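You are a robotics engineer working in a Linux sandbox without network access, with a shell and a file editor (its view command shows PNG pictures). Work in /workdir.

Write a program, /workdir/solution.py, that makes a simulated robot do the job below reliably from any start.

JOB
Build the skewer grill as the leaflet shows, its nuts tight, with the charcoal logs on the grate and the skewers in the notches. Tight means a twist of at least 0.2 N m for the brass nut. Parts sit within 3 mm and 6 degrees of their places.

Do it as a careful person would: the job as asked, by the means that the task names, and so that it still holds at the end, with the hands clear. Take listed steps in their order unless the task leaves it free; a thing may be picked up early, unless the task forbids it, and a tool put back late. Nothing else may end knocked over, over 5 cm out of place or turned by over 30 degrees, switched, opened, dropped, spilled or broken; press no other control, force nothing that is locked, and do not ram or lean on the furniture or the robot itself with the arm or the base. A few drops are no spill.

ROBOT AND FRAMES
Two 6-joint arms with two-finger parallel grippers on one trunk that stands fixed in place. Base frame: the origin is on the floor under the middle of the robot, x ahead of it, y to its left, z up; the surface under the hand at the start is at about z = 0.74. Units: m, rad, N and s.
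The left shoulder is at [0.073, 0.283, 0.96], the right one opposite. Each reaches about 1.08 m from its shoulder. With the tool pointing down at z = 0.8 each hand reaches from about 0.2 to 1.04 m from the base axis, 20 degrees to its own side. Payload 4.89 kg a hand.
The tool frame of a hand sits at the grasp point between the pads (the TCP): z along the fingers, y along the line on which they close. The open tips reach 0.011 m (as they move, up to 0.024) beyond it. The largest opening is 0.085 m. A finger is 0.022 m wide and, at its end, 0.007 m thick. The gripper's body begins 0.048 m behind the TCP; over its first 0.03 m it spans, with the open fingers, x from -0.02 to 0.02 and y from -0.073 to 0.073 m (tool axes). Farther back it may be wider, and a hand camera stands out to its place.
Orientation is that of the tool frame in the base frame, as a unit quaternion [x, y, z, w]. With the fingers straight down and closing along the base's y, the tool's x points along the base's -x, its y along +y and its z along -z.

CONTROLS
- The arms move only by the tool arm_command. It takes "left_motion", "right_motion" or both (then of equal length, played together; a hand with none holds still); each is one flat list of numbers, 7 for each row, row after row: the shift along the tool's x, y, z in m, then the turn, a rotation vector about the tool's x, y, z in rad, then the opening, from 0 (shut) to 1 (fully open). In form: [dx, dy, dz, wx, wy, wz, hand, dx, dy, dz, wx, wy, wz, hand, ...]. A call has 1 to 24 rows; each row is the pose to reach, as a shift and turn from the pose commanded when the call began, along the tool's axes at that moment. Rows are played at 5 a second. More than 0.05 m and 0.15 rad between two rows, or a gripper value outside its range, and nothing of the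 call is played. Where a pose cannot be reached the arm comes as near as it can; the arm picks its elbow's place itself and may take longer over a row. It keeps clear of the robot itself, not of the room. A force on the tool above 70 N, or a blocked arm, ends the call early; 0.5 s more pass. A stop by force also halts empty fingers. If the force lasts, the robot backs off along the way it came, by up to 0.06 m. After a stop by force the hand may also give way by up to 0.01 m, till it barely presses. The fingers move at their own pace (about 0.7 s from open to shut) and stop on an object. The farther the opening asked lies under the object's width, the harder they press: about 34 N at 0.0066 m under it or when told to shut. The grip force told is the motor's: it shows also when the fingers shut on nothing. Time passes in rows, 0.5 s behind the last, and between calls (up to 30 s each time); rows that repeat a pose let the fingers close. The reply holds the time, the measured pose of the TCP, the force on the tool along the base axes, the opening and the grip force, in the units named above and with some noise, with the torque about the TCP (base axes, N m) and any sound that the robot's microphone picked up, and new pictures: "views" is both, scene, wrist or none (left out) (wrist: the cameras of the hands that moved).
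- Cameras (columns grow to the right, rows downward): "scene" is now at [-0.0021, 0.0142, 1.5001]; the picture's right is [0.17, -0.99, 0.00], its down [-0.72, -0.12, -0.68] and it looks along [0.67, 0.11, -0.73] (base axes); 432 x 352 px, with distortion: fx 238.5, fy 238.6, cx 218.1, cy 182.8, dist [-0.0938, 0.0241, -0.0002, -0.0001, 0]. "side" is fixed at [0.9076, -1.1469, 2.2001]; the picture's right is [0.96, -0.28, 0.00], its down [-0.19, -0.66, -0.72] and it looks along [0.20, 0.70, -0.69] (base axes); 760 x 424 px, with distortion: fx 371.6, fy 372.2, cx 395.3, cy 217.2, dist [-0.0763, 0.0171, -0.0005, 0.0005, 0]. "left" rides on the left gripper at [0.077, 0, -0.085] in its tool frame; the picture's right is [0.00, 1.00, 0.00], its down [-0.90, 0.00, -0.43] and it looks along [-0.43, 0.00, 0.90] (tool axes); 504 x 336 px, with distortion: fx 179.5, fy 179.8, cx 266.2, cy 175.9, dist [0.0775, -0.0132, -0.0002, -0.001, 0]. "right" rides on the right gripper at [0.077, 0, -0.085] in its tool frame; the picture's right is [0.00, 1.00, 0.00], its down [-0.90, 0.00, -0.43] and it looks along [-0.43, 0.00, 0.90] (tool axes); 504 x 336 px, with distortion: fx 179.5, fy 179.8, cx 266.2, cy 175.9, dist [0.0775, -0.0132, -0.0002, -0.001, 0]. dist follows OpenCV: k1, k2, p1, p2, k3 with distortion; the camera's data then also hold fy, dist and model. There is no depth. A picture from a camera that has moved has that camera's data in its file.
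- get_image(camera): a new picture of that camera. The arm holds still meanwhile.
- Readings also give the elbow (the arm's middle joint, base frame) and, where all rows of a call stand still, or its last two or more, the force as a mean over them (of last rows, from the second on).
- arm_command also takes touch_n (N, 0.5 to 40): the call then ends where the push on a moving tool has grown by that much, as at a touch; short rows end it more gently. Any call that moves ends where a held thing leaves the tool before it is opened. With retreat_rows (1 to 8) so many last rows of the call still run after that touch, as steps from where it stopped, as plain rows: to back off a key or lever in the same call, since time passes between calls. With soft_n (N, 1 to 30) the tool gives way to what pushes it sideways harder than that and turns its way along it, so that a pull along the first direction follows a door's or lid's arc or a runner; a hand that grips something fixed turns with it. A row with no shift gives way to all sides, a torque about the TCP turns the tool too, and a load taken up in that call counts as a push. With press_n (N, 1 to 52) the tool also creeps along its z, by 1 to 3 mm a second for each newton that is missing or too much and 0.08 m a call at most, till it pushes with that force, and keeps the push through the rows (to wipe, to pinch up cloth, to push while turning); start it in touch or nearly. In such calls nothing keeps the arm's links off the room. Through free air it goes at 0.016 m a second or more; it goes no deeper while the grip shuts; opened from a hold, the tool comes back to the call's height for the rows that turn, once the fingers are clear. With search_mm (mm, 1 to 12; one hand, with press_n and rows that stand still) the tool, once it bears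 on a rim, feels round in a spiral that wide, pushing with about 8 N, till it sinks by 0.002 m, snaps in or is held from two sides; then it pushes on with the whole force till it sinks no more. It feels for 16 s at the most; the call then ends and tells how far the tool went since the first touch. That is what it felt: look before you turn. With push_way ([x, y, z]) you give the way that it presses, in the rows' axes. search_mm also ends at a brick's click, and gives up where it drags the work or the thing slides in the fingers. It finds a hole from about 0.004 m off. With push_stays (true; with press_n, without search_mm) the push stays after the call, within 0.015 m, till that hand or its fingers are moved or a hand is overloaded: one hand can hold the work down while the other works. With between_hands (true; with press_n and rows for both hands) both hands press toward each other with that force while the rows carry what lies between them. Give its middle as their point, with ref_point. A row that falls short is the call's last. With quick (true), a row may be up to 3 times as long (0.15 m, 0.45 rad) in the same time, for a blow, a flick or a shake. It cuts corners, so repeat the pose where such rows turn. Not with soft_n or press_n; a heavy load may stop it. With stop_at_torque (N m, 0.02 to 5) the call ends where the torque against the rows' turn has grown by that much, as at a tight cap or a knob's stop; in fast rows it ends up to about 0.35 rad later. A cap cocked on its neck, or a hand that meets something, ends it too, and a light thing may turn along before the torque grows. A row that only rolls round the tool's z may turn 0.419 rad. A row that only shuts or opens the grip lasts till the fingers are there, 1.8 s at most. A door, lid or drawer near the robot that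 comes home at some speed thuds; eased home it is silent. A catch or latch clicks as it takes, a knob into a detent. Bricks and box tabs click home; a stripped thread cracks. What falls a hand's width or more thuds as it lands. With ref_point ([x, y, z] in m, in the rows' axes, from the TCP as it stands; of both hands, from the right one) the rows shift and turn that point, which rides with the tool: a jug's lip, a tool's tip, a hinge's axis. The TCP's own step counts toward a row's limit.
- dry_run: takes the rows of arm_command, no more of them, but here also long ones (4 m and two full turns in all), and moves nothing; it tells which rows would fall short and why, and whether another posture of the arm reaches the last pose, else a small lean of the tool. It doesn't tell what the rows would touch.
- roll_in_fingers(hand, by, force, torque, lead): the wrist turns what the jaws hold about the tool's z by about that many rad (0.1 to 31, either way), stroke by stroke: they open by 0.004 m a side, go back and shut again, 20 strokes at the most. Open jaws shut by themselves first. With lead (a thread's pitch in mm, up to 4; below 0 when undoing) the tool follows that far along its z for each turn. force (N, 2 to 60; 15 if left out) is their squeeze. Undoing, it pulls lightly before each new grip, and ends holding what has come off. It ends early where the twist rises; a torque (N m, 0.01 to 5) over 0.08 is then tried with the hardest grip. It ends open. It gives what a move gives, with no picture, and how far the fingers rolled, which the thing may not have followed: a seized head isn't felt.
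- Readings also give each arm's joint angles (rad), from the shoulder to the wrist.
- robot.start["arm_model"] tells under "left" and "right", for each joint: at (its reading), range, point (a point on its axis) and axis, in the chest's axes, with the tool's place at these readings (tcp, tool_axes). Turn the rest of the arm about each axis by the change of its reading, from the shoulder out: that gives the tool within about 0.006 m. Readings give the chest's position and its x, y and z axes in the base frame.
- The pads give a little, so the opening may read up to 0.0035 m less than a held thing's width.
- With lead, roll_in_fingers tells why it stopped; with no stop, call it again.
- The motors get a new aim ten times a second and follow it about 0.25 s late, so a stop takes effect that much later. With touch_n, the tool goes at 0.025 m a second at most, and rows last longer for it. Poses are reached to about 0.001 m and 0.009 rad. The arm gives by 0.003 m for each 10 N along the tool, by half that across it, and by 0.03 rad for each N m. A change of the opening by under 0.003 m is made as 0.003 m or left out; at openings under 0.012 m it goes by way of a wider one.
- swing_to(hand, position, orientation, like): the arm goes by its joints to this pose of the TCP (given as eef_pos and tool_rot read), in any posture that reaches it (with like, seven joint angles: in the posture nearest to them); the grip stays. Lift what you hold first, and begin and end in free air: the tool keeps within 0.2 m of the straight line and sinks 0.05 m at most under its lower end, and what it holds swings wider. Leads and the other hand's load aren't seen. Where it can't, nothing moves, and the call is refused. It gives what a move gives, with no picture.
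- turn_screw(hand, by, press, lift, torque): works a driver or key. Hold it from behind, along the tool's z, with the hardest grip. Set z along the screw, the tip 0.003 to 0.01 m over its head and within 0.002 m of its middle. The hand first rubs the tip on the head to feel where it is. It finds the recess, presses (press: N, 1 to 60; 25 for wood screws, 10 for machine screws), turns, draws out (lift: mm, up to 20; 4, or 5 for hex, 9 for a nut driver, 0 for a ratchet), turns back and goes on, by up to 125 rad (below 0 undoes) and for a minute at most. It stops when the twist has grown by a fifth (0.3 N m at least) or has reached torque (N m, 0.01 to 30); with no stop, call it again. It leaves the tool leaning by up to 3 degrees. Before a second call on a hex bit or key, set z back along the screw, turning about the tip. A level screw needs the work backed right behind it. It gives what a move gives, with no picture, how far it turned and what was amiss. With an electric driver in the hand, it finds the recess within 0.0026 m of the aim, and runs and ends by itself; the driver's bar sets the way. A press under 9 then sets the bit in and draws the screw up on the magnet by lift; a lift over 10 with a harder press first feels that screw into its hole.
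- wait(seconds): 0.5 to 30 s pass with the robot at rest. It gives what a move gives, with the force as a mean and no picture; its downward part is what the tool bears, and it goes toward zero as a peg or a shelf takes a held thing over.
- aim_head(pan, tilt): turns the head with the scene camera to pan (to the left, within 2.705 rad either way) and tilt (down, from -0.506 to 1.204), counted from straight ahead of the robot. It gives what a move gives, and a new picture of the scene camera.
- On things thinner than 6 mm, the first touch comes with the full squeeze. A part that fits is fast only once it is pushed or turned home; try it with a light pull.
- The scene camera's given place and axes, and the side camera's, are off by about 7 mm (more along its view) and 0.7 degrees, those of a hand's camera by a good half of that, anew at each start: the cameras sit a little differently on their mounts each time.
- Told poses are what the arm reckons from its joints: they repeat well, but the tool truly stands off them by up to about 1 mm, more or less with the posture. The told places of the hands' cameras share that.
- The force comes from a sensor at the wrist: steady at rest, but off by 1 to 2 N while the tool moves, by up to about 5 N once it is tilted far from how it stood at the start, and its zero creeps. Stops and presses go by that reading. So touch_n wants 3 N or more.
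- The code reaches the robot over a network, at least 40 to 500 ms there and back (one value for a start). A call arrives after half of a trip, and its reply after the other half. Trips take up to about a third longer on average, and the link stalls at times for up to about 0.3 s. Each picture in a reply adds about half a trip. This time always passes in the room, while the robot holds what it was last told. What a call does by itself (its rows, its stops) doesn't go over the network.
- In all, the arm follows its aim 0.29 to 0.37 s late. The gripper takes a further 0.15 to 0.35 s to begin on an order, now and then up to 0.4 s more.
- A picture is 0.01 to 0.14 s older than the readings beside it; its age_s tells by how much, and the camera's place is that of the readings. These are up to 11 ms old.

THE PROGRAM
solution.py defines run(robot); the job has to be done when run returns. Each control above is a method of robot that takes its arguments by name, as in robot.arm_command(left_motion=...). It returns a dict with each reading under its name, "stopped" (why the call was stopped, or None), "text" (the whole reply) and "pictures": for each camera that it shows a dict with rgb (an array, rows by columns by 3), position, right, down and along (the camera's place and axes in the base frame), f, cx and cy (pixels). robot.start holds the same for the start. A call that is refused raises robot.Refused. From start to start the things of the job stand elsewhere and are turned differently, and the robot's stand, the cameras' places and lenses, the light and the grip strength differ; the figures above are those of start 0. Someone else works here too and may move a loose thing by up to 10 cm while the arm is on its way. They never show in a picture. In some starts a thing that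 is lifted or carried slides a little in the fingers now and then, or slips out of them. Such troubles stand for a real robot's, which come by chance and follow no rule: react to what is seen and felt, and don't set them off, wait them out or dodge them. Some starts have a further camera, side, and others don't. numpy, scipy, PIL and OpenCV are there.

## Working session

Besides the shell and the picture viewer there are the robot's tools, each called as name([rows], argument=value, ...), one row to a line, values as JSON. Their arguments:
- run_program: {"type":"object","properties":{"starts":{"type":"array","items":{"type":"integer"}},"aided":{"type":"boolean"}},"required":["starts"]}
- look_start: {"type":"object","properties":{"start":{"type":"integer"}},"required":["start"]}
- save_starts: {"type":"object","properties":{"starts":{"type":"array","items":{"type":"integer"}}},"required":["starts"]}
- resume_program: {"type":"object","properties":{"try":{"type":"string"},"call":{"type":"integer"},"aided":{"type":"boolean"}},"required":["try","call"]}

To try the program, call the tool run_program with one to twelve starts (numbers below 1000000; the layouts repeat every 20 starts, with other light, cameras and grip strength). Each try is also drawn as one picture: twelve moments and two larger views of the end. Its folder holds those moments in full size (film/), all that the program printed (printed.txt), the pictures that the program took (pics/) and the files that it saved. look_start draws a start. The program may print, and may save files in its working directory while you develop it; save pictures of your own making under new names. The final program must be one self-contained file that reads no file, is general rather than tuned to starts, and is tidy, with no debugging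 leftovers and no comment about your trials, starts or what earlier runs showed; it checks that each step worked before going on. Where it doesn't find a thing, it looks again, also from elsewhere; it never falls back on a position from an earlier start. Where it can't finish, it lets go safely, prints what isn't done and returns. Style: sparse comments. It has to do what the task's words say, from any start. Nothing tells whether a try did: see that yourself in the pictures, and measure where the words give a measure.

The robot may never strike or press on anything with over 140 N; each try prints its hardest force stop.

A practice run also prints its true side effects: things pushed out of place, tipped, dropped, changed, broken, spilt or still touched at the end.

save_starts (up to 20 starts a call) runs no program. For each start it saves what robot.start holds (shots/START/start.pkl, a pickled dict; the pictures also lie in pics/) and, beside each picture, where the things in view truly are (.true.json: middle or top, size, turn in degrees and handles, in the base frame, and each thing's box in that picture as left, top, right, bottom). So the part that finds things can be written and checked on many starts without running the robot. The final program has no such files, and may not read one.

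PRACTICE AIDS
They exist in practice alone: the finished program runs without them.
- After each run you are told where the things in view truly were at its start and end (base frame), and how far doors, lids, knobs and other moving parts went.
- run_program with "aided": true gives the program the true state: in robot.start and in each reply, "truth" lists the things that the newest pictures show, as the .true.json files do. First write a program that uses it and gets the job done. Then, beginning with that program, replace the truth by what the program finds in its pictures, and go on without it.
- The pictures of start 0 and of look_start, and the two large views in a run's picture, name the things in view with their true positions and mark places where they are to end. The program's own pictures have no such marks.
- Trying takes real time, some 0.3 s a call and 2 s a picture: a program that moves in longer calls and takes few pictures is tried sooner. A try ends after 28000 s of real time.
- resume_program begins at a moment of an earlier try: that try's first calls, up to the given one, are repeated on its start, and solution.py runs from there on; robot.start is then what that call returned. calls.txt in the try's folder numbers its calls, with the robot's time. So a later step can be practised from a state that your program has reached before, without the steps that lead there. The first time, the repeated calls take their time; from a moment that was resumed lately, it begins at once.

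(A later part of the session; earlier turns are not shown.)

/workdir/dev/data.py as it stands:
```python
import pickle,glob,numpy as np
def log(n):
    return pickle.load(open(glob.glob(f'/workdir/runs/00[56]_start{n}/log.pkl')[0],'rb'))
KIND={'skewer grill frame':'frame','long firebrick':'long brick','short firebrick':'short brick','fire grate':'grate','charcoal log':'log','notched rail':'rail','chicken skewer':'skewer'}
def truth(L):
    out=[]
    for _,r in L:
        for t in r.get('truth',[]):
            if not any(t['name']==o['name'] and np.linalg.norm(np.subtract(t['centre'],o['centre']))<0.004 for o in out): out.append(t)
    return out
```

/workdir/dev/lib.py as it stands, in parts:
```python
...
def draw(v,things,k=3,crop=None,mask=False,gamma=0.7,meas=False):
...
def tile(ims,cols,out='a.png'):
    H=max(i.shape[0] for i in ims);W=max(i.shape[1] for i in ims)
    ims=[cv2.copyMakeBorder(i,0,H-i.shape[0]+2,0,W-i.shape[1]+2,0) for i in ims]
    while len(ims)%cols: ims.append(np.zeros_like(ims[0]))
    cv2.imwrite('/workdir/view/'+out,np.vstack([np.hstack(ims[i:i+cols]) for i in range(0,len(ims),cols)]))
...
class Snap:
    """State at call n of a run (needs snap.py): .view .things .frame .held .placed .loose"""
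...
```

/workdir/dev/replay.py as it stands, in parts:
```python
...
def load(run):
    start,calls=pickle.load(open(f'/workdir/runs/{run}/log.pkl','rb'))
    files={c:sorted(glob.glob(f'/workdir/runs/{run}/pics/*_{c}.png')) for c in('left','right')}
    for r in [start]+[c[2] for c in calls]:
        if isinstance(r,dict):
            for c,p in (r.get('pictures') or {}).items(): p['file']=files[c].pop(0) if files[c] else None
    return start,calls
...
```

run_program(starts=[110,106], aided=true)

```text
start 110: the program ran to its end; ended at 192 s after 73 calls; force stops 0; side effects: none; picture: runs/020_start110/film.png
truly, at the start (base frame, m): skewer grill frame middle [0.71, -0.06, 0.793], turned -90.0 degrees; long firebrick middle [0.52, 0.207, 0.77], turned -34.0 degrees; long firebrick middle [0.498, 0.371, 0.77], turned -90.0 degrees; long firebrick middle [0.693, 0.184, 0.77], turned -104.0 degrees; long firebrick middle [0.861, 0.279, 0.77], turned 150.0 degrees; short firebrick middle [0.638, 0.468, 0.77], turned -41.0 degrees; short firebrick middle [0.746, 0.396, 0.77], turned 15.0 degrees; fire grate middle [0.583, -0.26, 0.749], turned -4.0 degrees; charcoal log middle [0.567, 0.32, 0.754], turned 92.0 degrees; charcoal log middle [0.621, 0.346, 0.754], turned -43.0 degrees; charcoal log middle [0.689, 0.329, 0.754], turned -56.0 degrees; notched rail middle [0.48, -0.014, 0.751], turned -89.0 degrees; notched rail middle [0.539, -0.06, 0.751], turned -90.0 degrees; chicken skewer middle [0.751, -0.355, 0.759], turned -97.0 degrees; chicken skewer middle [0.745, -0.406, 0.759], turned -95.0 degrees; chicken skewer middle [0.739, -0.456, 0.759], turned -98.0 degrees
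truly, at the end (base frame, m): skewer grill frame middle [0.71, -0.06, 0.793], turned -90.0 degrees; long firebrick middle [0.52, 0.207, 0.77], turned -34.0 degrees; long firebrick middle [0.498, 0.371, 0.77], turned -90.0 degrees; long firebrick middle [0.693, 0.184, 0.77], turned -104.0 degrees; long firebrick middle [0.861, 0.279, 0.77], turned 150.0 degrees; short firebrick middle [0.638, 0.468, 0.77], turned -41.0 degrees; short firebrick middle [0.746, 0.396, 0.77], turned 15.0 degrees; fire grate middle [0.583, -0.26, 0.749], turned -4.0 degrees; charcoal log middle [0.567, 0.32, 0.754], turned 92.0 degrees; charcoal log middle [0.621, 0.346, 0.754], turned -43.0 degrees; charcoal log middle [0.689, 0.329, 0.754], turned -56.0 degrees; notched rail middle [0.48, -0.014, 0.751], turned -89.0 degrees; notched rail middle [0.539, -0.06, 0.751], turned -90.0 degrees; chicken skewer middle [0.751, -0.355, 0.759], turned -97.0 degrees; chicken skewer middle [0.745, -0.405, 0.759], turned -95.0 degrees; chicken skewer middle [0.739, -0.455, 0.759], turned -98.0 degrees
0 0.0195 22.0/10 (then 10) 22.0/10 22.0/9 22.0/9
0 0.0185 22.0/12 (then 12) 22.0/13 22.0/13 22.0/13
0 0.017 21.6/21 (then 21) 21.6/18 21.6/18 21.6/18
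0 0.015 21.6/26 (then 26) 21.6/27 21.6/26 21.6/26
Not in place: 1 x grate, 3 x log, 4 x long brick, 2 x short brick, 2 x rail, 4 x nut, 4 x skewer.

start 106: the program ran to its end; ended at 166 s after 73 calls; force stops 0; side effects: none; picture: runs/020_start106/film.png
truly, at the start (base frame, m): skewer grill frame middle [0.751, 0.123, 0.793], turned 91.0 degrees; long firebrick middle [0.498, 0.461, 0.77], turned -62.0 degrees; long firebrick middle [0.583, 0.503, 0.77], turned -96.0 degrees; long firebrick middle [0.765, 0.583, 0.77], turned -159.0 degrees; long firebrick middle [0.638, 0.319, 0.77], turned -85.0 degrees; short firebrick middle [0.557, 0.624, 0.77], turned -49.0 degrees; short firebrick middle [0.826, 0.36, 0.77], turned -20.0 degrees; fire grate middle [0.644, -0.124, 0.749], turned 1.0 degrees; charcoal log middle [0.638, 0.467, 0.754], turned 101.0 degrees; charcoal log middle [0.718, 0.386, 0.754], turned -43.0 degrees; charcoal log middle [0.785, 0.461, 0.754], turned -47.0 degrees; notched rail middle [0.487, 0.111, 0.751], turned -94.0 degrees; notched rail middle [0.539, 0.09, 0.751], turned -90.0 degrees; chicken skewer middle [0.675, -0.229, 0.759], turned -109.0 degrees; chicken skewer middle [0.659, -0.277, 0.759], turned -107.0 degrees; chicken skewer middle [0.643, -0.326, 0.759], turned -110.0 degrees
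truly, at the end (base frame, m): skewer grill frame middle [0.751, 0.123, 0.793], turned 91.0 degrees; long firebrick middle [0.498, 0.461, 0.77], turned -62.0 degrees; long firebrick middle [0.583, 0.503, 0.77], turned -96.0 degrees; long firebrick middle [0.765, 0.583, 0.77], turned -159.0 degrees; long firebrick middle [0.638, 0.319, 0.77], turned -85.0 degrees; short firebrick middle [0.557, 0.624, 0.77], turned -49.0 degrees; short firebrick middle [0.826, 0.36, 0.77], turned -20.0 degrees; fire grate middle [0.644, -0.124, 0.749], turned 1.0 degrees; charcoal log middle [0.638, 0.467, 0.754], turned 101.0 degrees; charcoal log middle [0.718, 0.386, 0.754], turned -43.0 degrees; charcoal log middle [0.785, 0.461, 0.754], turned -47.0 degrees; notched rail middle [0.487, 0.111, 0.751], turned -94.0 degrees; notched rail middle [0.539, 0.09, 0.751], turned -90.0 degrees; chicken skewer middle [0.677, -0.228, 0.759], turned -109.0 degrees; chicken skewer middle [0.659, -0.277, 0.759], turned -107.0 degrees; chicken skewer middle [0.643, -0.325, 0.759], turned -110.0 degrees
0 0.0195 22.3/6 (then 6) 22.3/5 22.3/7 22.3/5
0 0.0185 22.0/9 (then 9) 22.0/7 22.0/9 22.0/7
0 0.017 22.0/12 (then 12) 22.0/12 22.0/12 22.0/12
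0 0.015 22.0/15 (then 15) 22.0/14 22.0/14 22.0/15
Not in place: 1 x grate, 3 x log, 4 x long brick, 2 x short brick, 2 x rail, 4 x nut, 4 x skewer.
```

```bash
cd /workdir && for s in 100 106; do grep "sits skewer\|hunt skewer" runs/018_start$s/notes.txt | cut -c1-130 | uniq -w 40; done; echo; grep "TROUBLE\|UNPLACED\|shift\|TEXT\|REFUSED\|slide\|choose\|pull" runs/018_start101/notes.txt | cut -c1-170
```

```text
436   sits skewer (-69, 0) [-2.2 -0.4 0.2 0.0 0.5 8.9] 0.895
436   sits skewer (-23, 0) [-0.0 -0.1 0.2 0.0 -0.2 -1.4] 0.867
436   sits skewer (23, 0) [-2.4 -0.3 0.2 -0.0 0.0 6.2] 0.864
436   sits skewer (69, 0) [-0.3 1.1 0.0 -0.0 -0.0 -1.7] 0.87
436     hunt skewer [807.4 100.4 845.0] up [0.0 0.0 100.0] yaw -180 2.09 0.846 1.08
454   sits skewer (-69, 0) [-2.4 -0.4 0.1 0.0 -0.2 9.8] 0.855
454   sits skewer (-23, 0) [-0.3 -0.2 0.2 0.0 -0.9 -1.3] 0.865
454   sits skewer (69, 0) [-0.4 1.2 0.0 -0.0 -0.2 -1.0] 0.869
454   sits skewer (23, 0) [2.6 0.3 0.1 -0.0 -0.2 -0.9] 0.874
454     hunt skewer [813.4 100.9 845.0] up [0.0 0.0 100.0] yaw -0.215 2.1 0.848 1.1
454     hunt skewer [813.0 100.9 845.0] up [0.0 0.0 100.0] yaw -0.215 2.1 0.837 1.11
454     hunt skewer [807.5 8.8 845.0] up [-0.0 -0.0 100.0] yaw -180 2.08 0.813 1.13
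454     hunt skewer [807.4 8.8 845.0] up [-0.0 0.0 100.0] yaw -180 2.08 0.809 1.13
485   sits skewer (-23, 0) [-0.2 -0.2 0.3 0.0 -0.1 0.1] 0.864
485   sits skewer (69, 0) [-0.4 1.1 0.0 -0.0 0.4 -0.2] 0.869
485   sits skewer (-69, 0) [-0.2 -0.6 0.2 0.0 0.4 5.4] 0.804
485   sits skewer (23, 0) [-0.5 -0.7 0.1 -0.0 0.1 11.4] 0.898
438   sits skewer (23, 0) [-2.0 1.3 0.2 -0.0 -0.6 6.2] 0.846
438   sits skewer (69, 0) [-2.2 -0.1 0.2 -0.0 -0.2 5.5] 0.85
438   sits skewer (-69, 0) [-0.3 0.2 0.3 0.0 0.6 7.1] 0.835
438   sits skewer (-23, 0) [-1.7 1.0 0.3 0.0 0.2 5.9] 0.881
438     hunt skewer [747.5 147.7 845.0] up [-0.0 -0.0 100.0] yaw 1.71 2.07 0.831 1.08
454   sits skewer (69, 0) [-2.3 -0.0 0.1 0.0 0.0 5.2] 0.812
454   sits skewer (-69, 0) [-0.2 0.2 0.3 0.0 -0.1 3.0] 0.843
454   sits skewer (-23, 0) [-1.8 1.3 0.2 0.0 -0.0 5.4] 0.882
454   sits skewer (23, 0) [2.8 -0.0 0.2 -0.0 -0.6 4.9] 0.886
454     hunt skewer [746.2 191.7 845.0] up [0.0 -0.0 100.0] yaw 1.74 2.07 0.805 1.1
454     hunt skewer [746.3 191.7 845.0] up [0.0 -0.0 100.0] yaw 1.74 2.07 0.803 1.1
454     hunt skewer [746.2 191.7 845.0] up [0.0 -0.0 100.0] yaw 1.74 2.07 0.805 1.1
454     hunt skewer [752.6 146.2 845.0] up [0.0 -0.0 100.0] yaw 1.68 2.05 0.83 1.06
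454     hunt skewer [752.8 146.2 845.0] up [0.0 -0.0 100.0] yaw 1.68 2.05 0.828 1.06
454     hunt skewer [752.6 146.2 845.0] up [0.0 -0.0 100.0] yaw 1.68 2.04 0.826 1.06
487   sits skewer (-69, 0) [-0.2 0.1 0.2 0.0 0.2 4.8] 0.84
487   sits skewer (-23, 0) [-1.7 1.1 0.2 0.0 0.1 4.2] 0.842
487   sits skewer (69, 0) [0.7 1.6 0.1 0.0 -0.8 6.1] 0.848
487   sits skewer (23, 0) [-0.1 0.1 0.2 -0.0 -1.0 5.4] 0.894

25 shift long brick [692.3 282.3 770.0] up [0.0 -0.0 100.0] to [630.0 -250.0 740.0] [0.0 0.0 100.0] 2.98 0.812 right w 18 30 tool [6.4 25.1 -96.6]
38 shift nut [705.0 -2.0 747.1] up [-0.0 0.0 100.0] to [630.0 -400.0 740.0] [0.0 0.0 100.0] 4.51 1.22 right w 25 45 tool [3.9 -3.1 -99.9]
43 REFUSED arm_command row 1 steps farther than a row can; nothing moved
43 TROUBLE row 1 steps farther than a row can; nothing moved [703.1 1.2 793.7]
50 shift rail [638.7 140.0 751.0] up [0.0 -0.0 100.0] to [660.0 200.0 740.0] [0.0 0.0 100.0] 0.3 1.67 left w 4 34 tool [0.0 0.0 -100.0]
64 shift rail [660.2 200.8 751.0] up [0.0 0.0 100.0] to [660.0 200.0 740.0] [0.0 0.0 100.0] 0 1.67 left w 4 34 tool [-0.0 0.0 -100.0]
78 shift rail [660.7 199.9 751.0] up [0.0 0.0 100.0] to [660.0 200.0 740.0] [0.0 0.0 100.0] 0 1.78 left w 4 34 tool [-0.0 0.0 -100.0]
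91 shift rail [659.9 199.7 751.0] up [-0.0 0.0 100.0] to [660.0 200.0 740.0] [0.0 0.0 100.0] 1 1.67 left w 4 34 tool [-0.0 25.9 -96.6]
104 shift rail [659.4 200.3 751.0] up [-0.0 -0.0 100.0] to [660.0 200.0 740.0] [0.0 0.0 100.0] 1 1.67 left w 4 34 tool [0.1 -25.9 -96.6]
117 shift rail [660.0 200.9 751.0] up [0.0 0.0 100.0] to [660.0 200.0 740.0] [0.0 0.0 100.0] 1 1.67 left w 4 34 tool [0.1 -25.9 -96.6]
130 shift rail [659.6 199.4 751.0] up [0.0 0.0 100.0] to [660.0 200.0 740.0] [0.0 0.0 100.0] 1 1.67 left w 4 34 tool [-0.1 25.9 -96.6]
143 shift rail [659.3 198.8 751.0] up [0.0 0.0 100.0] to [660.0 170.0 740.0] [0.0 0.0 100.0] 2.58 2.16 left w 4 34 tool [-0.0 0.0 -100.0]
150 TEXT row 6 (left hand): the held thing left the tool; the commanded pose is now the measured one
150 TROUBLE the rail has slipped out of the fingers [658.4 242.8 906.2]
153 shift rail [660.4 199.4 751.0] up [-0.0 -0.0 100.0] to [660.0 170.0 740.0] [0.0 0.0 100.0] 2.58 2.16 left w 4 34 tool [-0.0 0.0 -100.0]
166 shift rail [660.3 169.1 751.0] up [0.0 0.0 100.0] to [750.0 290.0 740.0] [0.0 0.0 100.0] 1 2.18 left w 4 34 tool [-0.2 25.9 -96.6]
```

View /workdir/runs/018_start101/film.png

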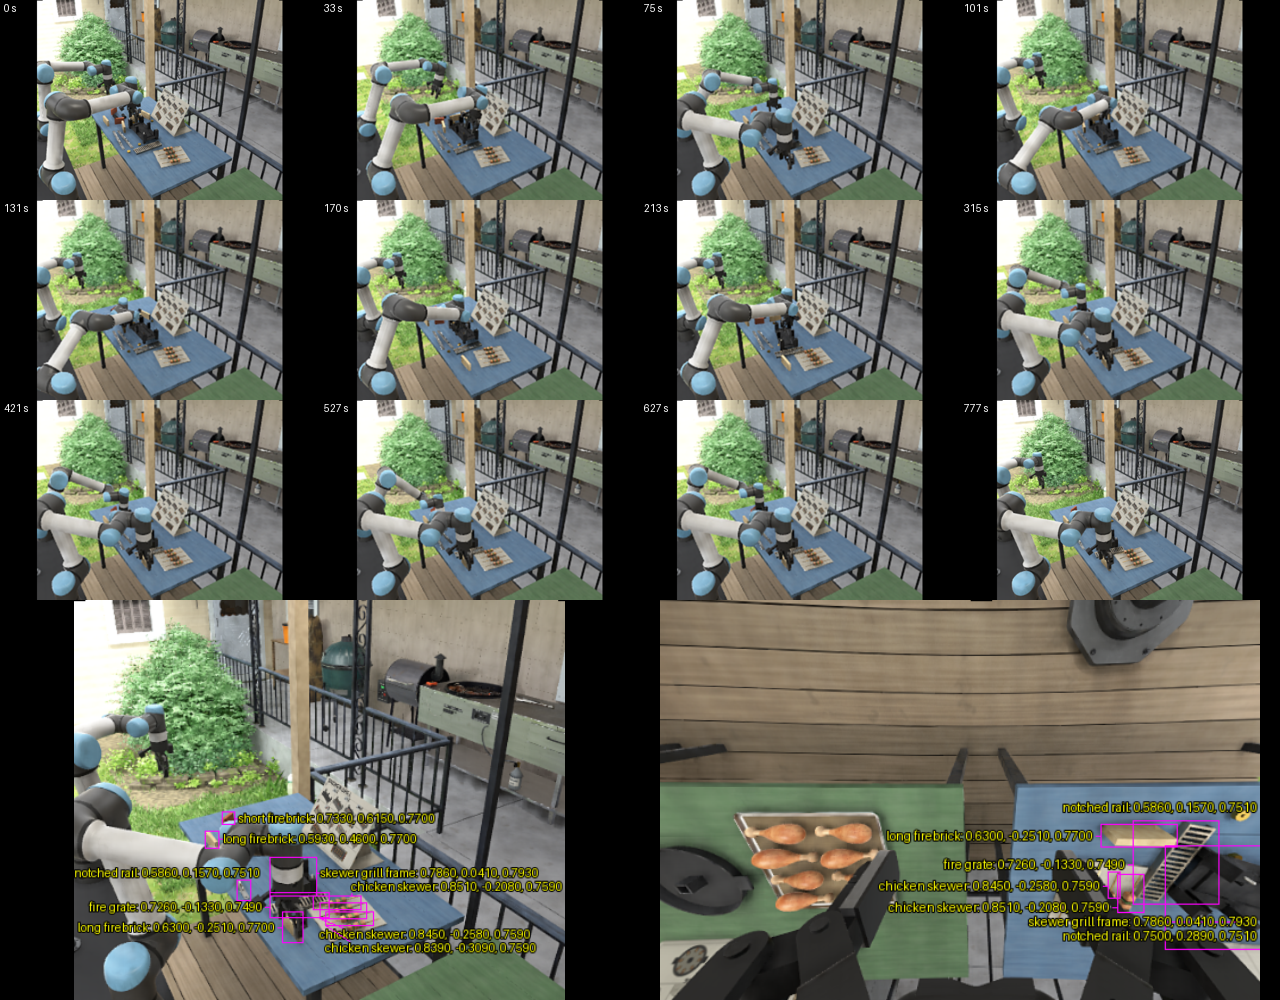

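```bash
cd /workdir && awk '$1>=25 && $1<=50' runs/018_start101/notes.txt | cut -c1-150 | grep -v "stays"; cd dev; export OMP_NUM_THREADS=1 OPENBLAS_NUM_THREADS=1; cat > x5.py <<'EOF'
from lib import *
run=sys.argv[1]; ims=[]
for n in map(int,sys.argv[2:]):
    s=Snap(run,n)
    for v in s.views:
        im=draw(v,s.things,1); cv2.putText(im,str(n),(5,20),0,0.7,(0,255,255),2); ims.append(im)
tile(ims,3)
EOF
python3 x5.py 018_start101 36 37 38 39 40 42 43 45 46 47 48 49 50
```

```text
25     point 0.408 0.595 9 12
25     point 0.463 0.639 9 12
25     point 0.343 0.708 11 11
25     point 0.347 0.613 10 12
25 shift long brick [692.3 282.3 770.0] up [0.0 -0.0 100.0] to [630.0 -250.0 740.0] [0.0 0.0 100.0] 2.98 0.812 right w 18 30 tool [6.4 25.1 -96.6]
26   part [-0.2 -0.6 -0.0 0.0 0.0 0.6] 1
27   part [-0.1 0.2 -0.0 -0.0 -0.0 -3.6] 0.994
29   part [0.8 0.1 -0.0 0.0 0.0 -1.2] 0.979
30   shut 18 [1.2 -0.6 0.9] [0.7 -0.1 0.0 3.7 -9.0 -2.6]
30   gripped [0.4 0.3 0.0 -0.0 -0.1 -0.2]
31   held [-0.0 0.0 -0.0 0.0 0.0 0.2] 0.986 F [0.3 -0.4 -1.3] open 18
33   laid [-0.0 0.3 0.0 -1.6 2.5 1.2]
38     hunt long brick [629.7 -250.6 770.0] up [-0.0 -0.0 100.0] yaw -90 1.64 0.881 0.591
38     hunt long brick [629.7 -250.6 770.0] up [0.0 0.0 100.0] yaw 90 1.64 0.881 0.591
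38     hunt long brick [629.7 -250.6 770.0] up [0.0 0.0 100.0] yaw 90 1.64 0.881 0.591
38 shift nut [705.0 -2.0 747.1] up [-0.0 0.0 100.0] to [630.0 -400.0 740.0] [0.0 0.0 100.0] 4.51 1.22 right w 25 45 tool [3.9 -3.1 -99.9]
40   part [-0.2 0.8 0.0 0.0 0.0 -35.8] 0.875
41   part [-0.8 0.2 -0.0 0.0 0.0 754.1] 0.917
43 REFUSED arm_command row 1 steps farther than a row can; nothing moved
43 TROUBLE row 1 steps farther than a row can; nothing moved [703.1 1.2 793.7]
47   frame [0.9 -1.8 -0.2 0.0 -0.0 -22.0] 0.216
47     confirmed [('frame', 786, 41, 805, 0.83)]
47     hunt grate [726.0 -132.8 749.0] up [-0.0 0.0 100.0] yaw -11.2 1.29 0.874 0.3
47     hunt grate [726.0 -132.8 749.0] up [-0.0 0.0 100.0] yaw -11.2 1.29 0.874 0.3
47     hunt grate [726.0 -132.8 749.0] up [-0.0 0.0 100.0] yaw -11.2 1.29 0.874 0.3
47     hunt skewer [789.9 -190.5 840.0] up [0.0 0.0 100.0] yaw 80.2 0.738 0.499 0.0689
47     hunt skewer [796.5 -193.2 845.0] up [0.0 0.0 100.0] yaw 90.7 0.717 0.452 0.095
47     hunt skewer [794.4 -200.6 845.0] up [-0.0 0.0 100.0] yaw 86 0.716 0.493 0.0832
47     point 0.5 0.5 0 0
50   frame [0.2 0.3 -0.2 0.0 0.0 1.2] 0.789
50     hunt grate [725.7 -132.5 749.0] up [-0.0 0.0 100.0] yaw -11.1 1.43 0.916 0.391
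50     hunt grate [725.7 -132.5 749.0] up [-0.0 0.0 100.0] yaw -11.1 1.43 0.916 0.391
50     hunt grate [725.7 -132.5 749.0] up [-0.0 0.0 100.0] yaw -11.1 1.43 0.916 0.391
50     hunt skewer [852.0 -207.6 759.0] up [0.0 -0.0 100.0] yaw 173 1.57 0.862 0.559
50     hunt skewer [852.0 -207.6 759.0] up [0.0 -0.0 100.0] yaw 173 1.57 0.862 0.559
50     hunt skewer [852.0 -207.6 759.0] up [0.0 -0.0 100.0] yaw 173 1.57 0.862 0.559
50     point 0.648 0.381 3 1
50     hunt skewer [846.3 -259.5 759.0] up [0.0 0.0 100.0] yaw -5.65 1.35 0.877 0.325
50     hunt skewer [846.3 -259.5 759.0] up [0.0 0.0 100.0] yaw -5.65 1.35 0.877 0.325
50     hunt skewer [846.3 -259.5 759.0] up [0.0 0.0 100.0] yaw -5.65 1.35 0.877 0.325
50     point 0.362 0.724 1 3
50     hunt skewer [834.5 -360.4 759.0] up [-0.0 -0.0 100.0] yaw -7.79 1.3 0.916 0.234
50     hunt skewer [834.2 -360.2 759.0] up [0.0 -0.0 100.0] yaw -7.59 1.28 0.897 0.235
50     hunt skewer [834.3 -360.2 759.0] up [0.0 -0.0 100.0] yaw -7.58 1.28 0.897 0.234
50     point 0.627 0.597 1 1
50 shift rail [638.7 140.0 751.0] up [0.0 -0.0 100.0] to [660.0 200.0 740.0] [0.0 0.0 100.0] 0.3 1.67 left w 4 34 tool [0.0 0.0 -100.0]Traceback (most recent call last):
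  File "/workdir/dev/x5.py", line 4, in <module>
    s=Snap(run,n)
  File "/workdir/dev/lib.py", line 77, in __init__
    r=s.reply=RP.filled(calls[n-1][2]); s.cams={}
              ~~~~~~~~~^^^^^^^^^^^^^^^
  File "/workdir/dev/replay.py", line 12, in filled
    r=dict(r); r['pictures']={c:dict(p,rgb=cv2.imread(p['file'])[:,:,::-1].copy()) for c,p in (r.get('pictures') or {}).items()}
ValueError: dictionary update sequence element #0 has length 1; 2 is required
```

View /workdir/view/a.png

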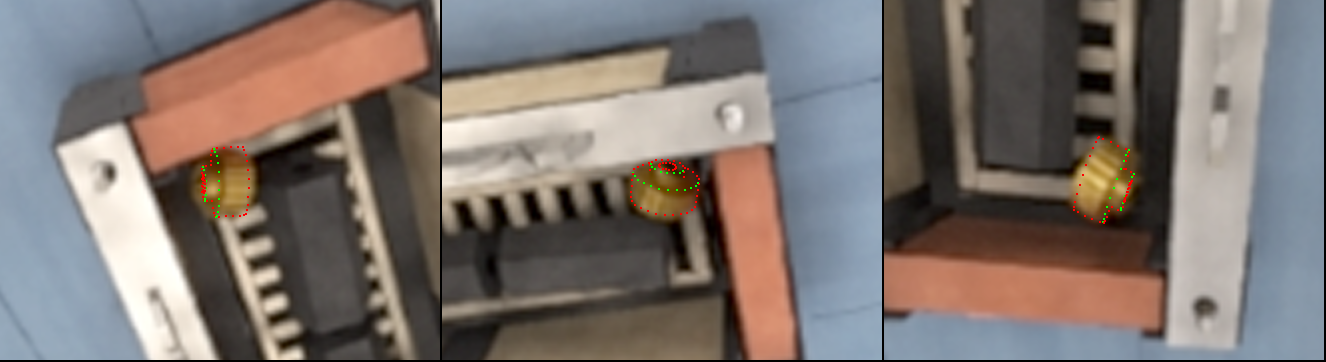

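```bash
cd /workdir/dev; export OMP_NUM_THREADS=1 OPENBLAS_NUM_THREADS=1; cat > x6.py <<'EOF'
import pickle,sys,numpy as np
from scipy.spatial.transform import Rotation as R
np.set_printoptions(precision=1,suppress=True,linewidth=170)
calls=pickle.load(open(f'/workdir/runs/{sys.argv[1]}/log.pkl','rb'))[1]
for n in range(int(sys.argv[2]),int(sys.argv[3])+1):
    name,kw,r=calls[n-1]
    for side in('left','right'):
        if side+'_motion' in kw or kw.get('hand')==side:
            m=np.reshape(kw.get(side+'_motion',np.zeros(7)),(-1,7)); o={k:v for k,v in kw.items() if 'motion' not in k and k!='views'}
            s=f'{n} {side} {len(m)} rows first {m[0,:6]*1000} last {m[-1,:6]*1000} {o}'
            if isinstance(r,dict): s+=f"\n      t {r['t']:.0f} pos {np.array(r[side+'_eef_pos'])*1000} yaw {np.degrees(np.arctan2(*(-R.from_quat(r[side+'_tool_rot']).as_matrix()[1::-1,0]))):.0f} F {np.array(r[side+'_force'])} open {r[side+'_opening']*1000:.1f} {(r['stopped'] or '')[:60]}"
            else: s+=' REFUSED'
            print(s)
EOF
python3 x6.py 018_start101 40 47; python3 x5.py 018_start101 40 41 45 46 47
```

```text
40 right 16 rows first [  -7.2    1.1    1.6   -0.5    1.9 -127.2] last [ -102.8     9.3    25.4     4.6    20.1 -1788.7] {}
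      t 174 pos [703.6  -1.2 900.8] yaw 172 F [-0.3 -0.4  0. ] open 60.4 
41 right 5 rows first [-0.8 -0.5 17.7 -0.2  0.4  6.4] last [ -4.6  -3.  106.4  -1.4   2.4  38.3] {}
      t 177 pos [703.9  -1.3 793.6] yaw 170 F [ 0.8 -0.6  0.6] open 45.2 
42 right 24 rows first [-0.   0.   0.1  0.4  0.  64.3] last [  -1.     0.5    4.     3.7  -27.4 3021. ] {}
      t 182 pos [703.1   1.2 793.7] yaw -0 F [ 3.  10.5 10. ] open 44.8 
43 right 20 rows first [  0.3  -2.9   4.4 -20.5   3.6 184.4] last [   1.2   -3.1    7.5  -15.6   43.7 2562.5] {} REFUSED
44 right 4 rows first [ -0.7  -0.4 -13.5  -0.    0.    0. ] last [ -3.9  -2.6 -81.2  -0.    0.    0. ] {}
      t 184 pos [702.8  -3.1 871.4] yaw -3 F [-0.4 -0.1  0.2] open 45.2 
45 right 14 rows first [ -1.3  -0.3 -26.2  -0.    0.    0. ] last [  -7.1   -6.5  -98.3   23.3   48.  1335. ] {}
      t 188 pos [704.4  -8.2 970.2] yaw -80 F [ 0.1 -0.4  0.2] open 85.2 
46 right 16 rows first [  0.4   0.4   0.   -0.    0.1 -64.2] last [   11.7    10.1     0.2    -2.7     1.8 -1798.5] {}
      t 192 pos [713.1   4.9 969.3] yaw 23 F [-0.9 -0.4  0.4] open 85.2 
47 right 16 rows first [  0.5   0.4  -0.   -0.    0.1 -64.4] last [   13.     10.2    -0.7    -2.1     1.  -1804. ] {}
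      t 197 pos [696.7   9.4 970.3] yaw 126 F [ 0.2 -0.7  0.3] open 85.2 
```

View /workdir/view/a.png

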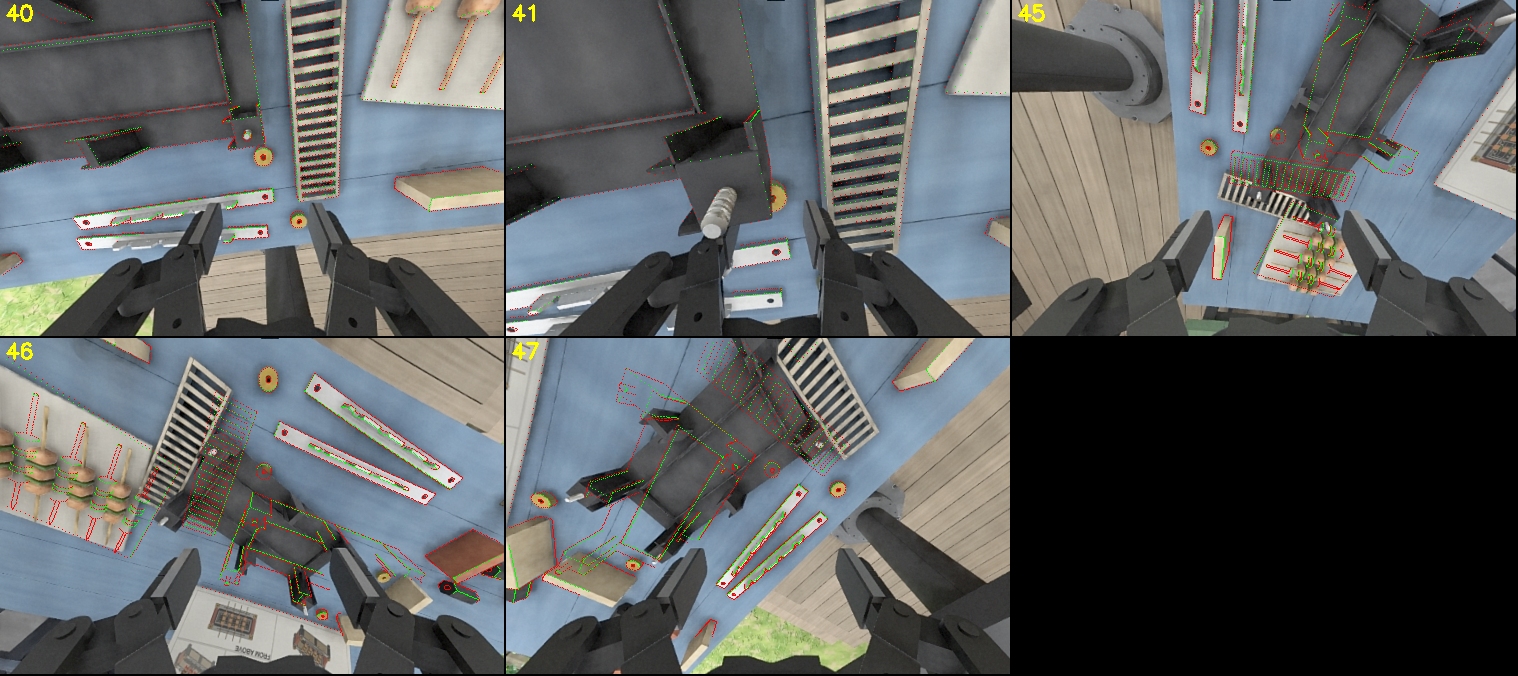

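```bash
cd /workdir && grep "TROUBLE\|UNPLACED\|shift\|TEXT\|REFUSED\|slide\|choose\|pull\|touch\|dragged" runs/018_start107/notes.txt | cut -c1-150 | awk '$1>150' | head -70
```

```text
160 choose short brick [743.8 320.0] (135.2, 0) 0.136 left lean 0 gcost 0 open 48 roll 0
178 choose rail [427.3 43.8] (0, 58.0) 0.128 left lean 0 gcost 0 open 24 roll 0
193 choose rail [473.3 86.4] (0, -58.0) 0.133 left lean 0 gcost 0 open 24 roll 0
208 choose nut [520.6 69.9] (-135.2, 58.0) 0.0122 left lean 0 gcost 0 open 55 roll 0
223 choose nut [574.2 233.5] (135.2, -58.0) 0.345 left lean 0 gcost 0 open 55 roll 0
238 choose nut [539.3 -67.1] (135.2, 58.0) 1.39 left lean 0 gcost 0 open 55 roll 0
243 TROUBLE the fingers met something beside the nut [536.0 -69.7 791.8]
250 UNPLACED log (-70.5, 0, 47.0, 0)
250 UNPLACED log (70.5, 0, 47.0, 0)
250 UNPLACED log (0, 0, 47.0, 0)
250 slide log [670.2 52.5 800.9] up [0.0 0.0 100.0] by [6.8 0.4 0.4 0.0 -0.0 -4.7] left at [-0.2 0.8 52.2] tool [0.0 -0.0 -100.0] [100.0 0.5 -0.0]
254   touch True [0.2 0.3 -0.1 -2.8 5.7 0.6] [-0.8 -0.2 0.2]
255   dragged None [1.0 1.2 0.3 -5.7 2.8 -2.8] [-0.7 3.4 10.2]
260 slide log [669.6 -18.3 800.9] up [0.0 0.0 100.0] by [6.8 1.0 0.4 -0.0 -0.0 -1.8] left at [3.9 2.7 52.2] tool [-0.0 -0.0 -100.0] [100.0 0.2 0.0]
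264   touch True [-0.2 -0.4 0.0 -2.8 -5.7 6.1] [-0.4 -0.3 -0.4]
265   dragged None [1.2 0.2 0.6 -7.1 -1.4 6.0] [-1.6 5.1 11.7]
273 choose log [669.1 123.1] (70.5, 0) 6.44 left lean 15 gcost 3.1 open 39 roll 0
289 choose nut [539.6 -66.5] (135.2, 58.0) 0.116 left lean 0 gcost 0 open 55 roll 0
304 choose nut [777.7 198.5] (-135.2, -58.0) 5.57 left lean 0 gcost 0 open 55 roll 0.05
322 UNPLACED log (0, 0, 47.0, 0)
322 UNPLACED log (70.5, 0, 47.0, 0)
322 slide log [671.3 46.8 800.9] up [-0.0 0.0 100.0] by [-5.4 -0.8 0.8 -0.0 0.0 -4.7] left at [1.7 1.0 52.2] tool [-0.0 0.0 -100.0] [70.2 71.2 0.0]
325   touch True [0.3 -0.0 -0.1 2.9 -3.4 2.8] [-0.8 -0.5 1.0]
326   dragged None [-1.9 -1.3 0.6 2.5 -9.7 5.1] [-0.1 -5.7 6.7]
331 slide log [671.2 47.6 800.9] up [-0.0 0.0 100.0] by [-5.0 -0.7 0.4 -0.0 -0.0 -5.5] left at [1.7 1.0 52.2] tool [0.0 0.0 -100.0] [-0.7 100.0 -0.0]
334   touch True [-0.1 -0.3 0.2 0.0 -2.0 5.0] [-0.3 -0.5 1.1]
335   dragged None [0.3 -2.7 0.3 6.0 -4.0 3.8] [-0.7 -5.5 9.3]
340 slide log [671.0 48.3 800.9] up [-0.0 0.0 100.0] by [-4.8 -0.7 0.5 -0.0 -0.0 -5.9] left at [1.7 1.0 52.2] tool [-0.0 -0.0 -100.0] [-71.3 70.1 -0.0
344   touch True [-0.3 -0.0 0.2 -0.8 1.8 -0.8] [0.1 -0.5 0.2]
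345   dragged None [1.0 -1.9 0.5 8.2 1.2 1.8] [-0.5 -6.5 8.7]
350 slide log [671.1 48.5 800.9] up [0.0 -0.0 100.0] by [4.5 0.7 0.5 0.0 -0.0 -4.4] left at [1.7 1.0 52.2] tool [0.0 0.0 -100.0] [-100.0 -0.6 0.0]
354   touch True [-0.4 -0.4 0.1 1.4 1.4 4.2] [-0.3 -1.0 0.2]
355   dragged None [0.8 -1.4 0.6 4.3 1.4 2.0] [0.2 -1.5 7.6]
360 slide log [671.1 48.7 800.9] up [-0.0 0.0 100.0] by [-4.3 -0.7 0.5 -0.0 0.0 -1.5] left at [1.7 1.0 52.2] tool [0.0 0.0 -100.0] [100.0 0.4 -0.0]
363   touch True [-0.3 0.2 0.3 0.0 0.0 2.6] [-0.6 -0.3 0.3]
364   dragged None [-1.4 0.8 0.7 -2.8 -5.7 5.1] [-0.1 -5.1 7.3]
369 slide log [670.3 117.2 800.9] up [0.0 -0.0 100.0] by [6.5 0.1 0.3 0.0 -0.0 5.5] left at [-0.2 0.8 52.2] tool [-0.0 -0.0 -100.0] [-100.0 0.4 -0.0]
372   touch True [-0.4 0.2 0.2 1.4 -1.4 6.5] [-0.5 -0.7 0.9]
373   dragged None [2.3 -0.1 0.4 5.7 5.7 4.9] [-1.1 -5.8 8.7]
378 slide log [671.4 48.2 800.9] up [-0.0 0.0 100.0] by [-5.0 -0.8 0.6 -0.0 0.0 -4.0] right at [1.7 1.0 52.2] tool [0.0 -0.0 -100.0] [-70.4 -71.0 0.0]
382   touch True [0.1 -0.2 0.2 3.7 -1.5 0.3] [-0.2 -0.1 2.2]
383   dragged None [2.1 0.1 0.7 1.5 3.7 3.8] [0.7 -4.6 9.7]
388 UNPLACED log (-70.5, 0, 47.0, 0)
388 slide log [671.4 116.9 800.9] up [0.0 -0.0 100.0] by [7.1 0.3 0.2 0.0 -0.0 -1.8] left at [1.7 1.0 52.2] tool [-0.0 0.0 -100.0] [-70.5 -70.9 -0.0]
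392   touch True [0.0 -0.1 0.2 -1.8 0.8 -5.1] [-0.2 -0.3 -0.1]
393   dragged None [1.5 1.2 0.2 -4.8 4.2 -7.9] [-3.5 -5.7 9.3]
398 slide log [671.0 116.8 800.9] up [0.0 -0.0 100.0] by [6.7 0.6 0.4 0.0 -0.0 -1.1] right at [1.7 1.0 52.2] tool [-0.0 -0.0 -100.0] [0.2 -100.0 -0.0]
403   touch True [-0.7 -0.5 0.3 0.0 -0.0 -2.6] [-0.3 0.7 2.8]
404   dragged None [0.3 1.5 0.7 -4.0 4.0 -1.1] [0.5 -4.5 8.6]
409 slide log [672.0 48.3 800.9] up [-0.0 0.0 100.0] by [-4.9 -0.7 0.0 -0.0 0.0 -1.1] left at [1.7 1.0 52.2] tool [-0.0 -0.0 -100.0] [70.7 70.8 0.0]
413   touch True [-0.2 0.0 -0.1 1.1 -2.6 1.9] [-0.8 0.2 0.4]
414   dragged None [-2.1 -2.0 0.1 1.4 -7.1 2.8] [0.2 -5.9 8.8]
419 slide log [671.2 48.9 800.9] up [-0.0 0.0 100.0] by [-4.3 -0.8 0.3 -0.0 0.0 -6.5] left at [3.9 2.7 52.2] tool [-0.0 -0.0 -100.0] [-0.8 100.0 0.0]
422   touch True [-0.0 0.1 0.2 -2.0 -0.0 1.2] [-0.4 0.2 0.9]
423   dragged None [-0.4 -2.4 0.3 6.0 -2.0 -6.7] [-0.6 -6.9 9.6]
428 slide log [671.2 48.9 800.9] up [-0.0 0.0 100.0] by [-3.7 -0.7 0.6 0.0 -0.0 -2.0] left at [1.7 1.0 52.2] tool [0.0 -0.0 -100.0] [-70.9 70.5 0.0]
432   touch True [0.2 -0.2 0.2 0.3 4.5 -3.8] [0.0 -0.1 0.8]
433   dragged None [0.6 -1.6 0.6 7.4 3.1 -6.1] [1.8 -4.3 7.7]
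438 slide log [671.2 48.8 800.9] up [-0.0 0.0 100.0] by [-3.7 -0.7 0.5 0.0 0.0 -7.9] left at [1.7 1.0 52.2] tool [-0.0 -0.0 -100.0] [-100.0 -1.0 -0.0]
442   touch True [0.0 0.3 -0.1 2.8 2.8 3.2] [0.1 -0.1 1.0]
443   dragged None [2.1 -0.1 0.4 7.1 9.9 1.8] [-0.8 -4.8 7.0]
448 slide log [671.0 48.4 800.9] up [-0.0 0.0 100.0] by [-3.9 -0.6 0.7 0.0 -0.0 -2.8] left at [1.7 1.0 52.2] tool [0.0 -0.0 -100.0] [100.0 0.5 -0.0]
451   touch True [0.1 -0.2 0.2 4.2 -1.4 -0.3] [-0.4 0.0 1.4]
452   dragged None [-0.9 0.4 0.9 -1.4 -1.4 2.6] [0.4 -0.8 8.0]
457 slide log [671.2 48.4 800.9] up [0.0 -0.0 100.0] by [4.1 0.8 0.4 -0.0 -0.0 -5.9] right at [1.7 1.0 52.2] tool [-0.0 -0.0 -100.0] [0.8 -100.0 -0.0]
462   touch True [0.4 -0.4 0.2 -2.0 -4.0 -0.4] [0.1 0.3 2.6]
463   dragged None [1.9 1.5 0.6 -6.0 2.0 2.6] [-0.6 -4.1 9.2]
468 slide log [672.2 116.9 800.9] up [0.0 -0.0 100.0] by [6.0 0.7 0.1 -0.0 -0.0 -2.3] left at [3.9 2.7 52.2] tool [0.0 0.0 -100.0] [-100.0 -0.3 0.0]
472   touch True [-0.2 -0.4 0.2 0.0 -2.8 5.1] [1.0 -0.5 0.6]
473   dragged None [2.9 -0.6 0.0 2.8 5.7 1.7] [-0.3 -6.8 9.2]
```

```bash
cd /workdir && awk '$1>=238 && $1<=322' runs/018_start107/notes.txt | grep -v "stays\|held\|hunt\|sits rail" | cut -c1-130; cd dev; python3 x6.py 018_start107 240 243;  python3 x6.py 018_start107 307 310
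```

```text
238 choose nut [539.3 -67.1] (135.2, 58.0) 1.39 left lean 0 gcost 0 open 55 roll 0
239   part [1.0 -0.0 0.0 -0.0 -0.0 86.0] 0.875
240   part [0.7 0.9 0.0 -0.0 -0.0 525.1] 0.875
243 TROUBLE the fingers met something beside the nut [536.0 -69.7 791.8]
247   frame [2.8 -5.2 0.9 -0.0 0.0 -0.0] 0.554
250   frame [-0.6 -1.2 -0.9 -0.0 -0.0 8.5] 0.652
250   sits log (-70.5, 0) [6.7 1.0 0.0 -0.1 0.0 2.2] 0.908
250 UNPLACED log (-70.5, 0, 47.0, 0)
250   sits log (70.5, 0) [6.6 1.2 -0.1 -0.0 -0.2 3.9] 0.893
250 UNPLACED log (70.5, 0, 47.0, 0)
250   sits log (0, 0) [6.7 0.4 0.0 -0.1 0.1 5.9] 0.887
250 UNPLACED log (0, 0, 47.0, 0)
250 slide log [670.2 52.5 800.9] up [0.0 0.0 100.0] by [6.8 0.4 0.4 0.0 -0.0 -4.7] left at [-0.2 0.8 52.2] tool [0.0 -0.0 -100.0] 
252   part [0.3 0.1 0.0 0.0 -0.0 -1.3] 0.924
254   touch True [0.2 0.3 -0.1 -2.8 5.7 0.6] [-0.8 -0.2 0.2]
255   dragged None [1.0 1.2 0.3 -5.7 2.8 -2.8] [-0.7 3.4 10.2]
260   frame [-0.4 -0.0 -0.1 0.0 0.0 0.3] 0.639
260   sits log (0, 0) [0.7 -0.7 -0.0 -0.1 -0.0 2.3] 0.926
260 slide log [669.6 -18.3 800.9] up [0.0 0.0 100.0] by [6.8 1.0 0.4 -0.0 -0.0 -1.8] left at [3.9 2.7 52.2] tool [-0.0 -0.0 -100.0
262   part [-0.9 -0.3 0.0 0.0 -0.0 -3.1] 0.953
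264   touch True [-0.2 -0.4 0.0 -2.8 -5.7 6.1] [-0.4 -0.3 -0.4]
265   dragged None [1.2 0.2 0.6 -7.1 -1.4 6.0] [-1.6 5.1 11.7]
270   frame [0.5 0.1 0.6 0.0 -0.0 0.4] 0.621
273   frame [-0.3 0.2 -0.4 -0.0 0.0 -0.8] 0.64
273   sits log (0, 0) [1.4 -0.7 0.0 -0.1 -0.1 2.5] 0.928
273   sits log (-70.5, 0) [-0.9 0.5 0.0 0.1 0.0 3.8] 0.921
273 choose log [669.1 123.1] (70.5, 0) 6.44 left lean 15 gcost 3.1 open 39 roll 0
275   part [-0.5 -0.4 -0.0 -0.0 -0.0 -0.8] 0.95
276   part [0.2 -0.2 0.0 -0.0 0.0 -0.8] 0.94
278   part [0.2 -0.1 0.0 -0.0 -0.0 1.8] 0.917
279   shut 32.3 [0.3 0.8 0.0] [0.3 0.4 0.6 1.7 2.0 3.0]
279   gripped [-0.1 -0.2 0.0 -0.0 0.0 2.0]
281   frame [-0.3 -0.6 0.2 0.0 0.0 -0.2] 0.583
282   frame [-0.2 0.5 -0.0 -0.0 -0.0 -1.8] 0.514
283   off [0.0 0.1 5.0 4.9 -5.6 -3.1] (0, 0, 0)
284   in row 3 (left hand): TOUCH [0.0 -0.1 -0.5 2.1 5.6 -2.8] [0.1 -0.3 0.0]
289   frame [0.4 -0.1 -0.5 -0.0 0.0 2.4] 0.657
289   sits log (0, 0) [0.9 -0.7 0.0 -0.1 -0.1 1.1] 0.917
289   sits log (-70.5, 0) [-1.1 0.5 0.0 0.1 -0.0 1.7] 0.912
289   sits log (70.5, 0) [-0.6 0.1 -0.0 -0.1 -0.2 -6.7] 0.924
289 choose nut [539.6 -66.5] (135.2, 58.0) 0.116 left lean 0 gcost 0 open 55 roll 0
290   part [0.7 -0.0 0.0 -0.0 -0.0 90.4] 0.875
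291   part [0.1 0.3 0.0 -0.0 -0.0 202.5] 0.875
293   part [0.6 -0.2 0.0 0.0 -0.0 -0.6] 0.938
294   shut 24.4 [-0.2 0.0 -0.2] [0.3 0.6 -0.4 4.5 -0.3 0.4]
294   gripped [0.3 0.0 0.0 0.0 -0.0 0.0]
296   frame [4.9 -0.7 0.0 0.0 0.0 0.3] 0.707
297   frame [1.9 0.4 0.4 0.0 -0.0 1.2] 0.88
298   off [0.0 0.1 14.5 -0.0 0.2 0.0] (0, 0, 0)
299   in row 5 (left hand): TOUCH [0.7 0.3 5.4 -0.0 0.2 0.0] [0.0 -0.4 -0.8]
300   screw None 18.5 865 [-0.2 0.8 -1.3] 36.4
301   screw None 34.2 863 [-0.7 -0.1 -1.3] 37.2
302   screw the twist at the wrist rose to the torque asked for 38.1 863 [-0.2 -0.1 -0.4] 36.4
304 choose nut [777.7 198.5] (-135.2, -58.0) 5.57 left lean 0 gcost 0 open 55 roll 0.05
305   part [0.3 -1.0 0.0 -0.0 -0.0 -203.7] 0.975
306   part [0.0 0.0 0.0 0.0 0.0 0.0] None
308   part [0.0 0.0 0.0 0.0 0.0 0.0] None
309   shut 24.8 [-0.8 -0.2 -0.3] [0.3 0.1 -0.0 2.5 -1.0 0.4]
309   gripped [0.0 0.0 0.0 0.0 0.0 0.0]
311   frame [0.1 1.2 0.3 -0.0 0.0 0.5] 0.787
312   frame [0.1 -0.1 -0.1 -0.0 -0.0 1.3] 0.754
313   off [-0.0 0.2 14.3 1.0 -0.7 -0.0] (0, 0, 0)
314   in row 5 (left hand): TOUCH [-0.1 -0.1 5.6 1.0 -0.7 -0.0] [0.3 -0.1 0.9]
315   screw None 18.3 865 [-0.4 0.3 -1.0] 37.2
316   screw None 34 863 [-0.5 -1.4 -1.0] 36.4
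317   screw the twist at the wrist rose to the torque asked for 38 863 [-0.6 -0.1 -0.6] 36.4
322   frame [-0.1 -0.5 -0.1 0.0 -0.0 -1.7] 0.813
322   sits log (0, 0) [-5.5 -0.8 0.0 -0.1 -0.2 4.1] 0.922
322 UNPLACED log (0, 0, 47.0, 0)
322   sits log (-70.5, 0) [0.8 0.6 0.0 0.1 -0.0 3.5] 0.84
322   sits log (70.5, 0) [-7.3 0.1 0.0 -0.2 -0.3 -1.7] 0.896
322 UNPLACED log (70.5, 0, 47.0, 0)
322 slide log [671.3 46.8 800.9] up [-0.0 0.0 100.0] by [-5.4 -0.8 0.8 -0.0 0.0 -4.7] left at [1.7 1.0 52.2] tool [-0.0 0.0 -100.0
240 left 5 rows first [ -0.3   0.1  17.7   0.1  -0.3 -14.2] last [ -1.7   0.5 105.9   0.7  -1.9 -85. ] {}
      t 1035 pos [540.3 -66.4 793.9] yaw 38 F [-1.2 -0.5 -0.1] open 55.2 
241 left 6 rows first [ -0.    0.1   0.9   0.1  -0.2 -52.3] last [  -0.5    0.8    8.5    1.1   -1.7 -523.5] {}
      t 1038 pos [537.  -71.  788.7] yaw 66 F [ -9.7 -15.3   5.8] open 55.6 
242 left 7 rows first [-0.6 -0.   2.2 -2.4  3.  -4.2] last [ -5.7  -0.1  21.8 -24.6  29.3 -41.8] {'touch_n': 6}
      t 1040 pos [537.8 -70.8 787.8] yaw 66 F [-0.8  0.  -1.5] open 55.2 stopped in row 3 (left hand): the force on the tool changed 
243 left 1 rows first [ -6.   -0.2  -5.3 -33.5  35.3 -37.3] last [ -6.   -0.2  -5.3 -33.5  35.3 -37.3] {}
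      t 1041 pos [536.  -69.7 791.8] yaw 67 F [-10.3  -5.8  -2.4] open 54.7 
307 left 1 rows first [ 0.1 -0.4  8.1 -2.5  1.  -0.4] last [ 0.1 -0.4  8.1 -2.5  1.  -0.4] {}
      t 1429 pos [777.4 196.1 786.7] yaw 5 F [-0.4  0.1 -0.5] open 55.2 
308 left 6 rows first [ 0.1 -0.1  2.5  0.2 -0.6 -0.1] last [ 0.6 -0.6 19.6  1.8 -4.8 -0.6] {'touch_n': 6}
      t 1432 pos [776.9 196.4 767.1] yaw 5 F [-0.7 -0.3 -0.2] open 55.2 
309 left 2 rows first [0. 0. 0. 0. 0. 0.] last [0. 0. 0. 0. 0. 0.] {}
      t 1434 pos [776.9 196.4 767.1] yaw 5 F [-0.8 -0.2 -0.3] open 24.8 
310 left 9 rows first [-0.1  0.1 -2.1  0.   0.  -0. ] last [ -0.8   1.2 -30.    0.    0.   -0. ] {'touch_n': 15}
      t 1437 pos [776.7 196.4 797. ] yaw 5 F [-0.3 -0.1 -2. ] open 24.8 
```

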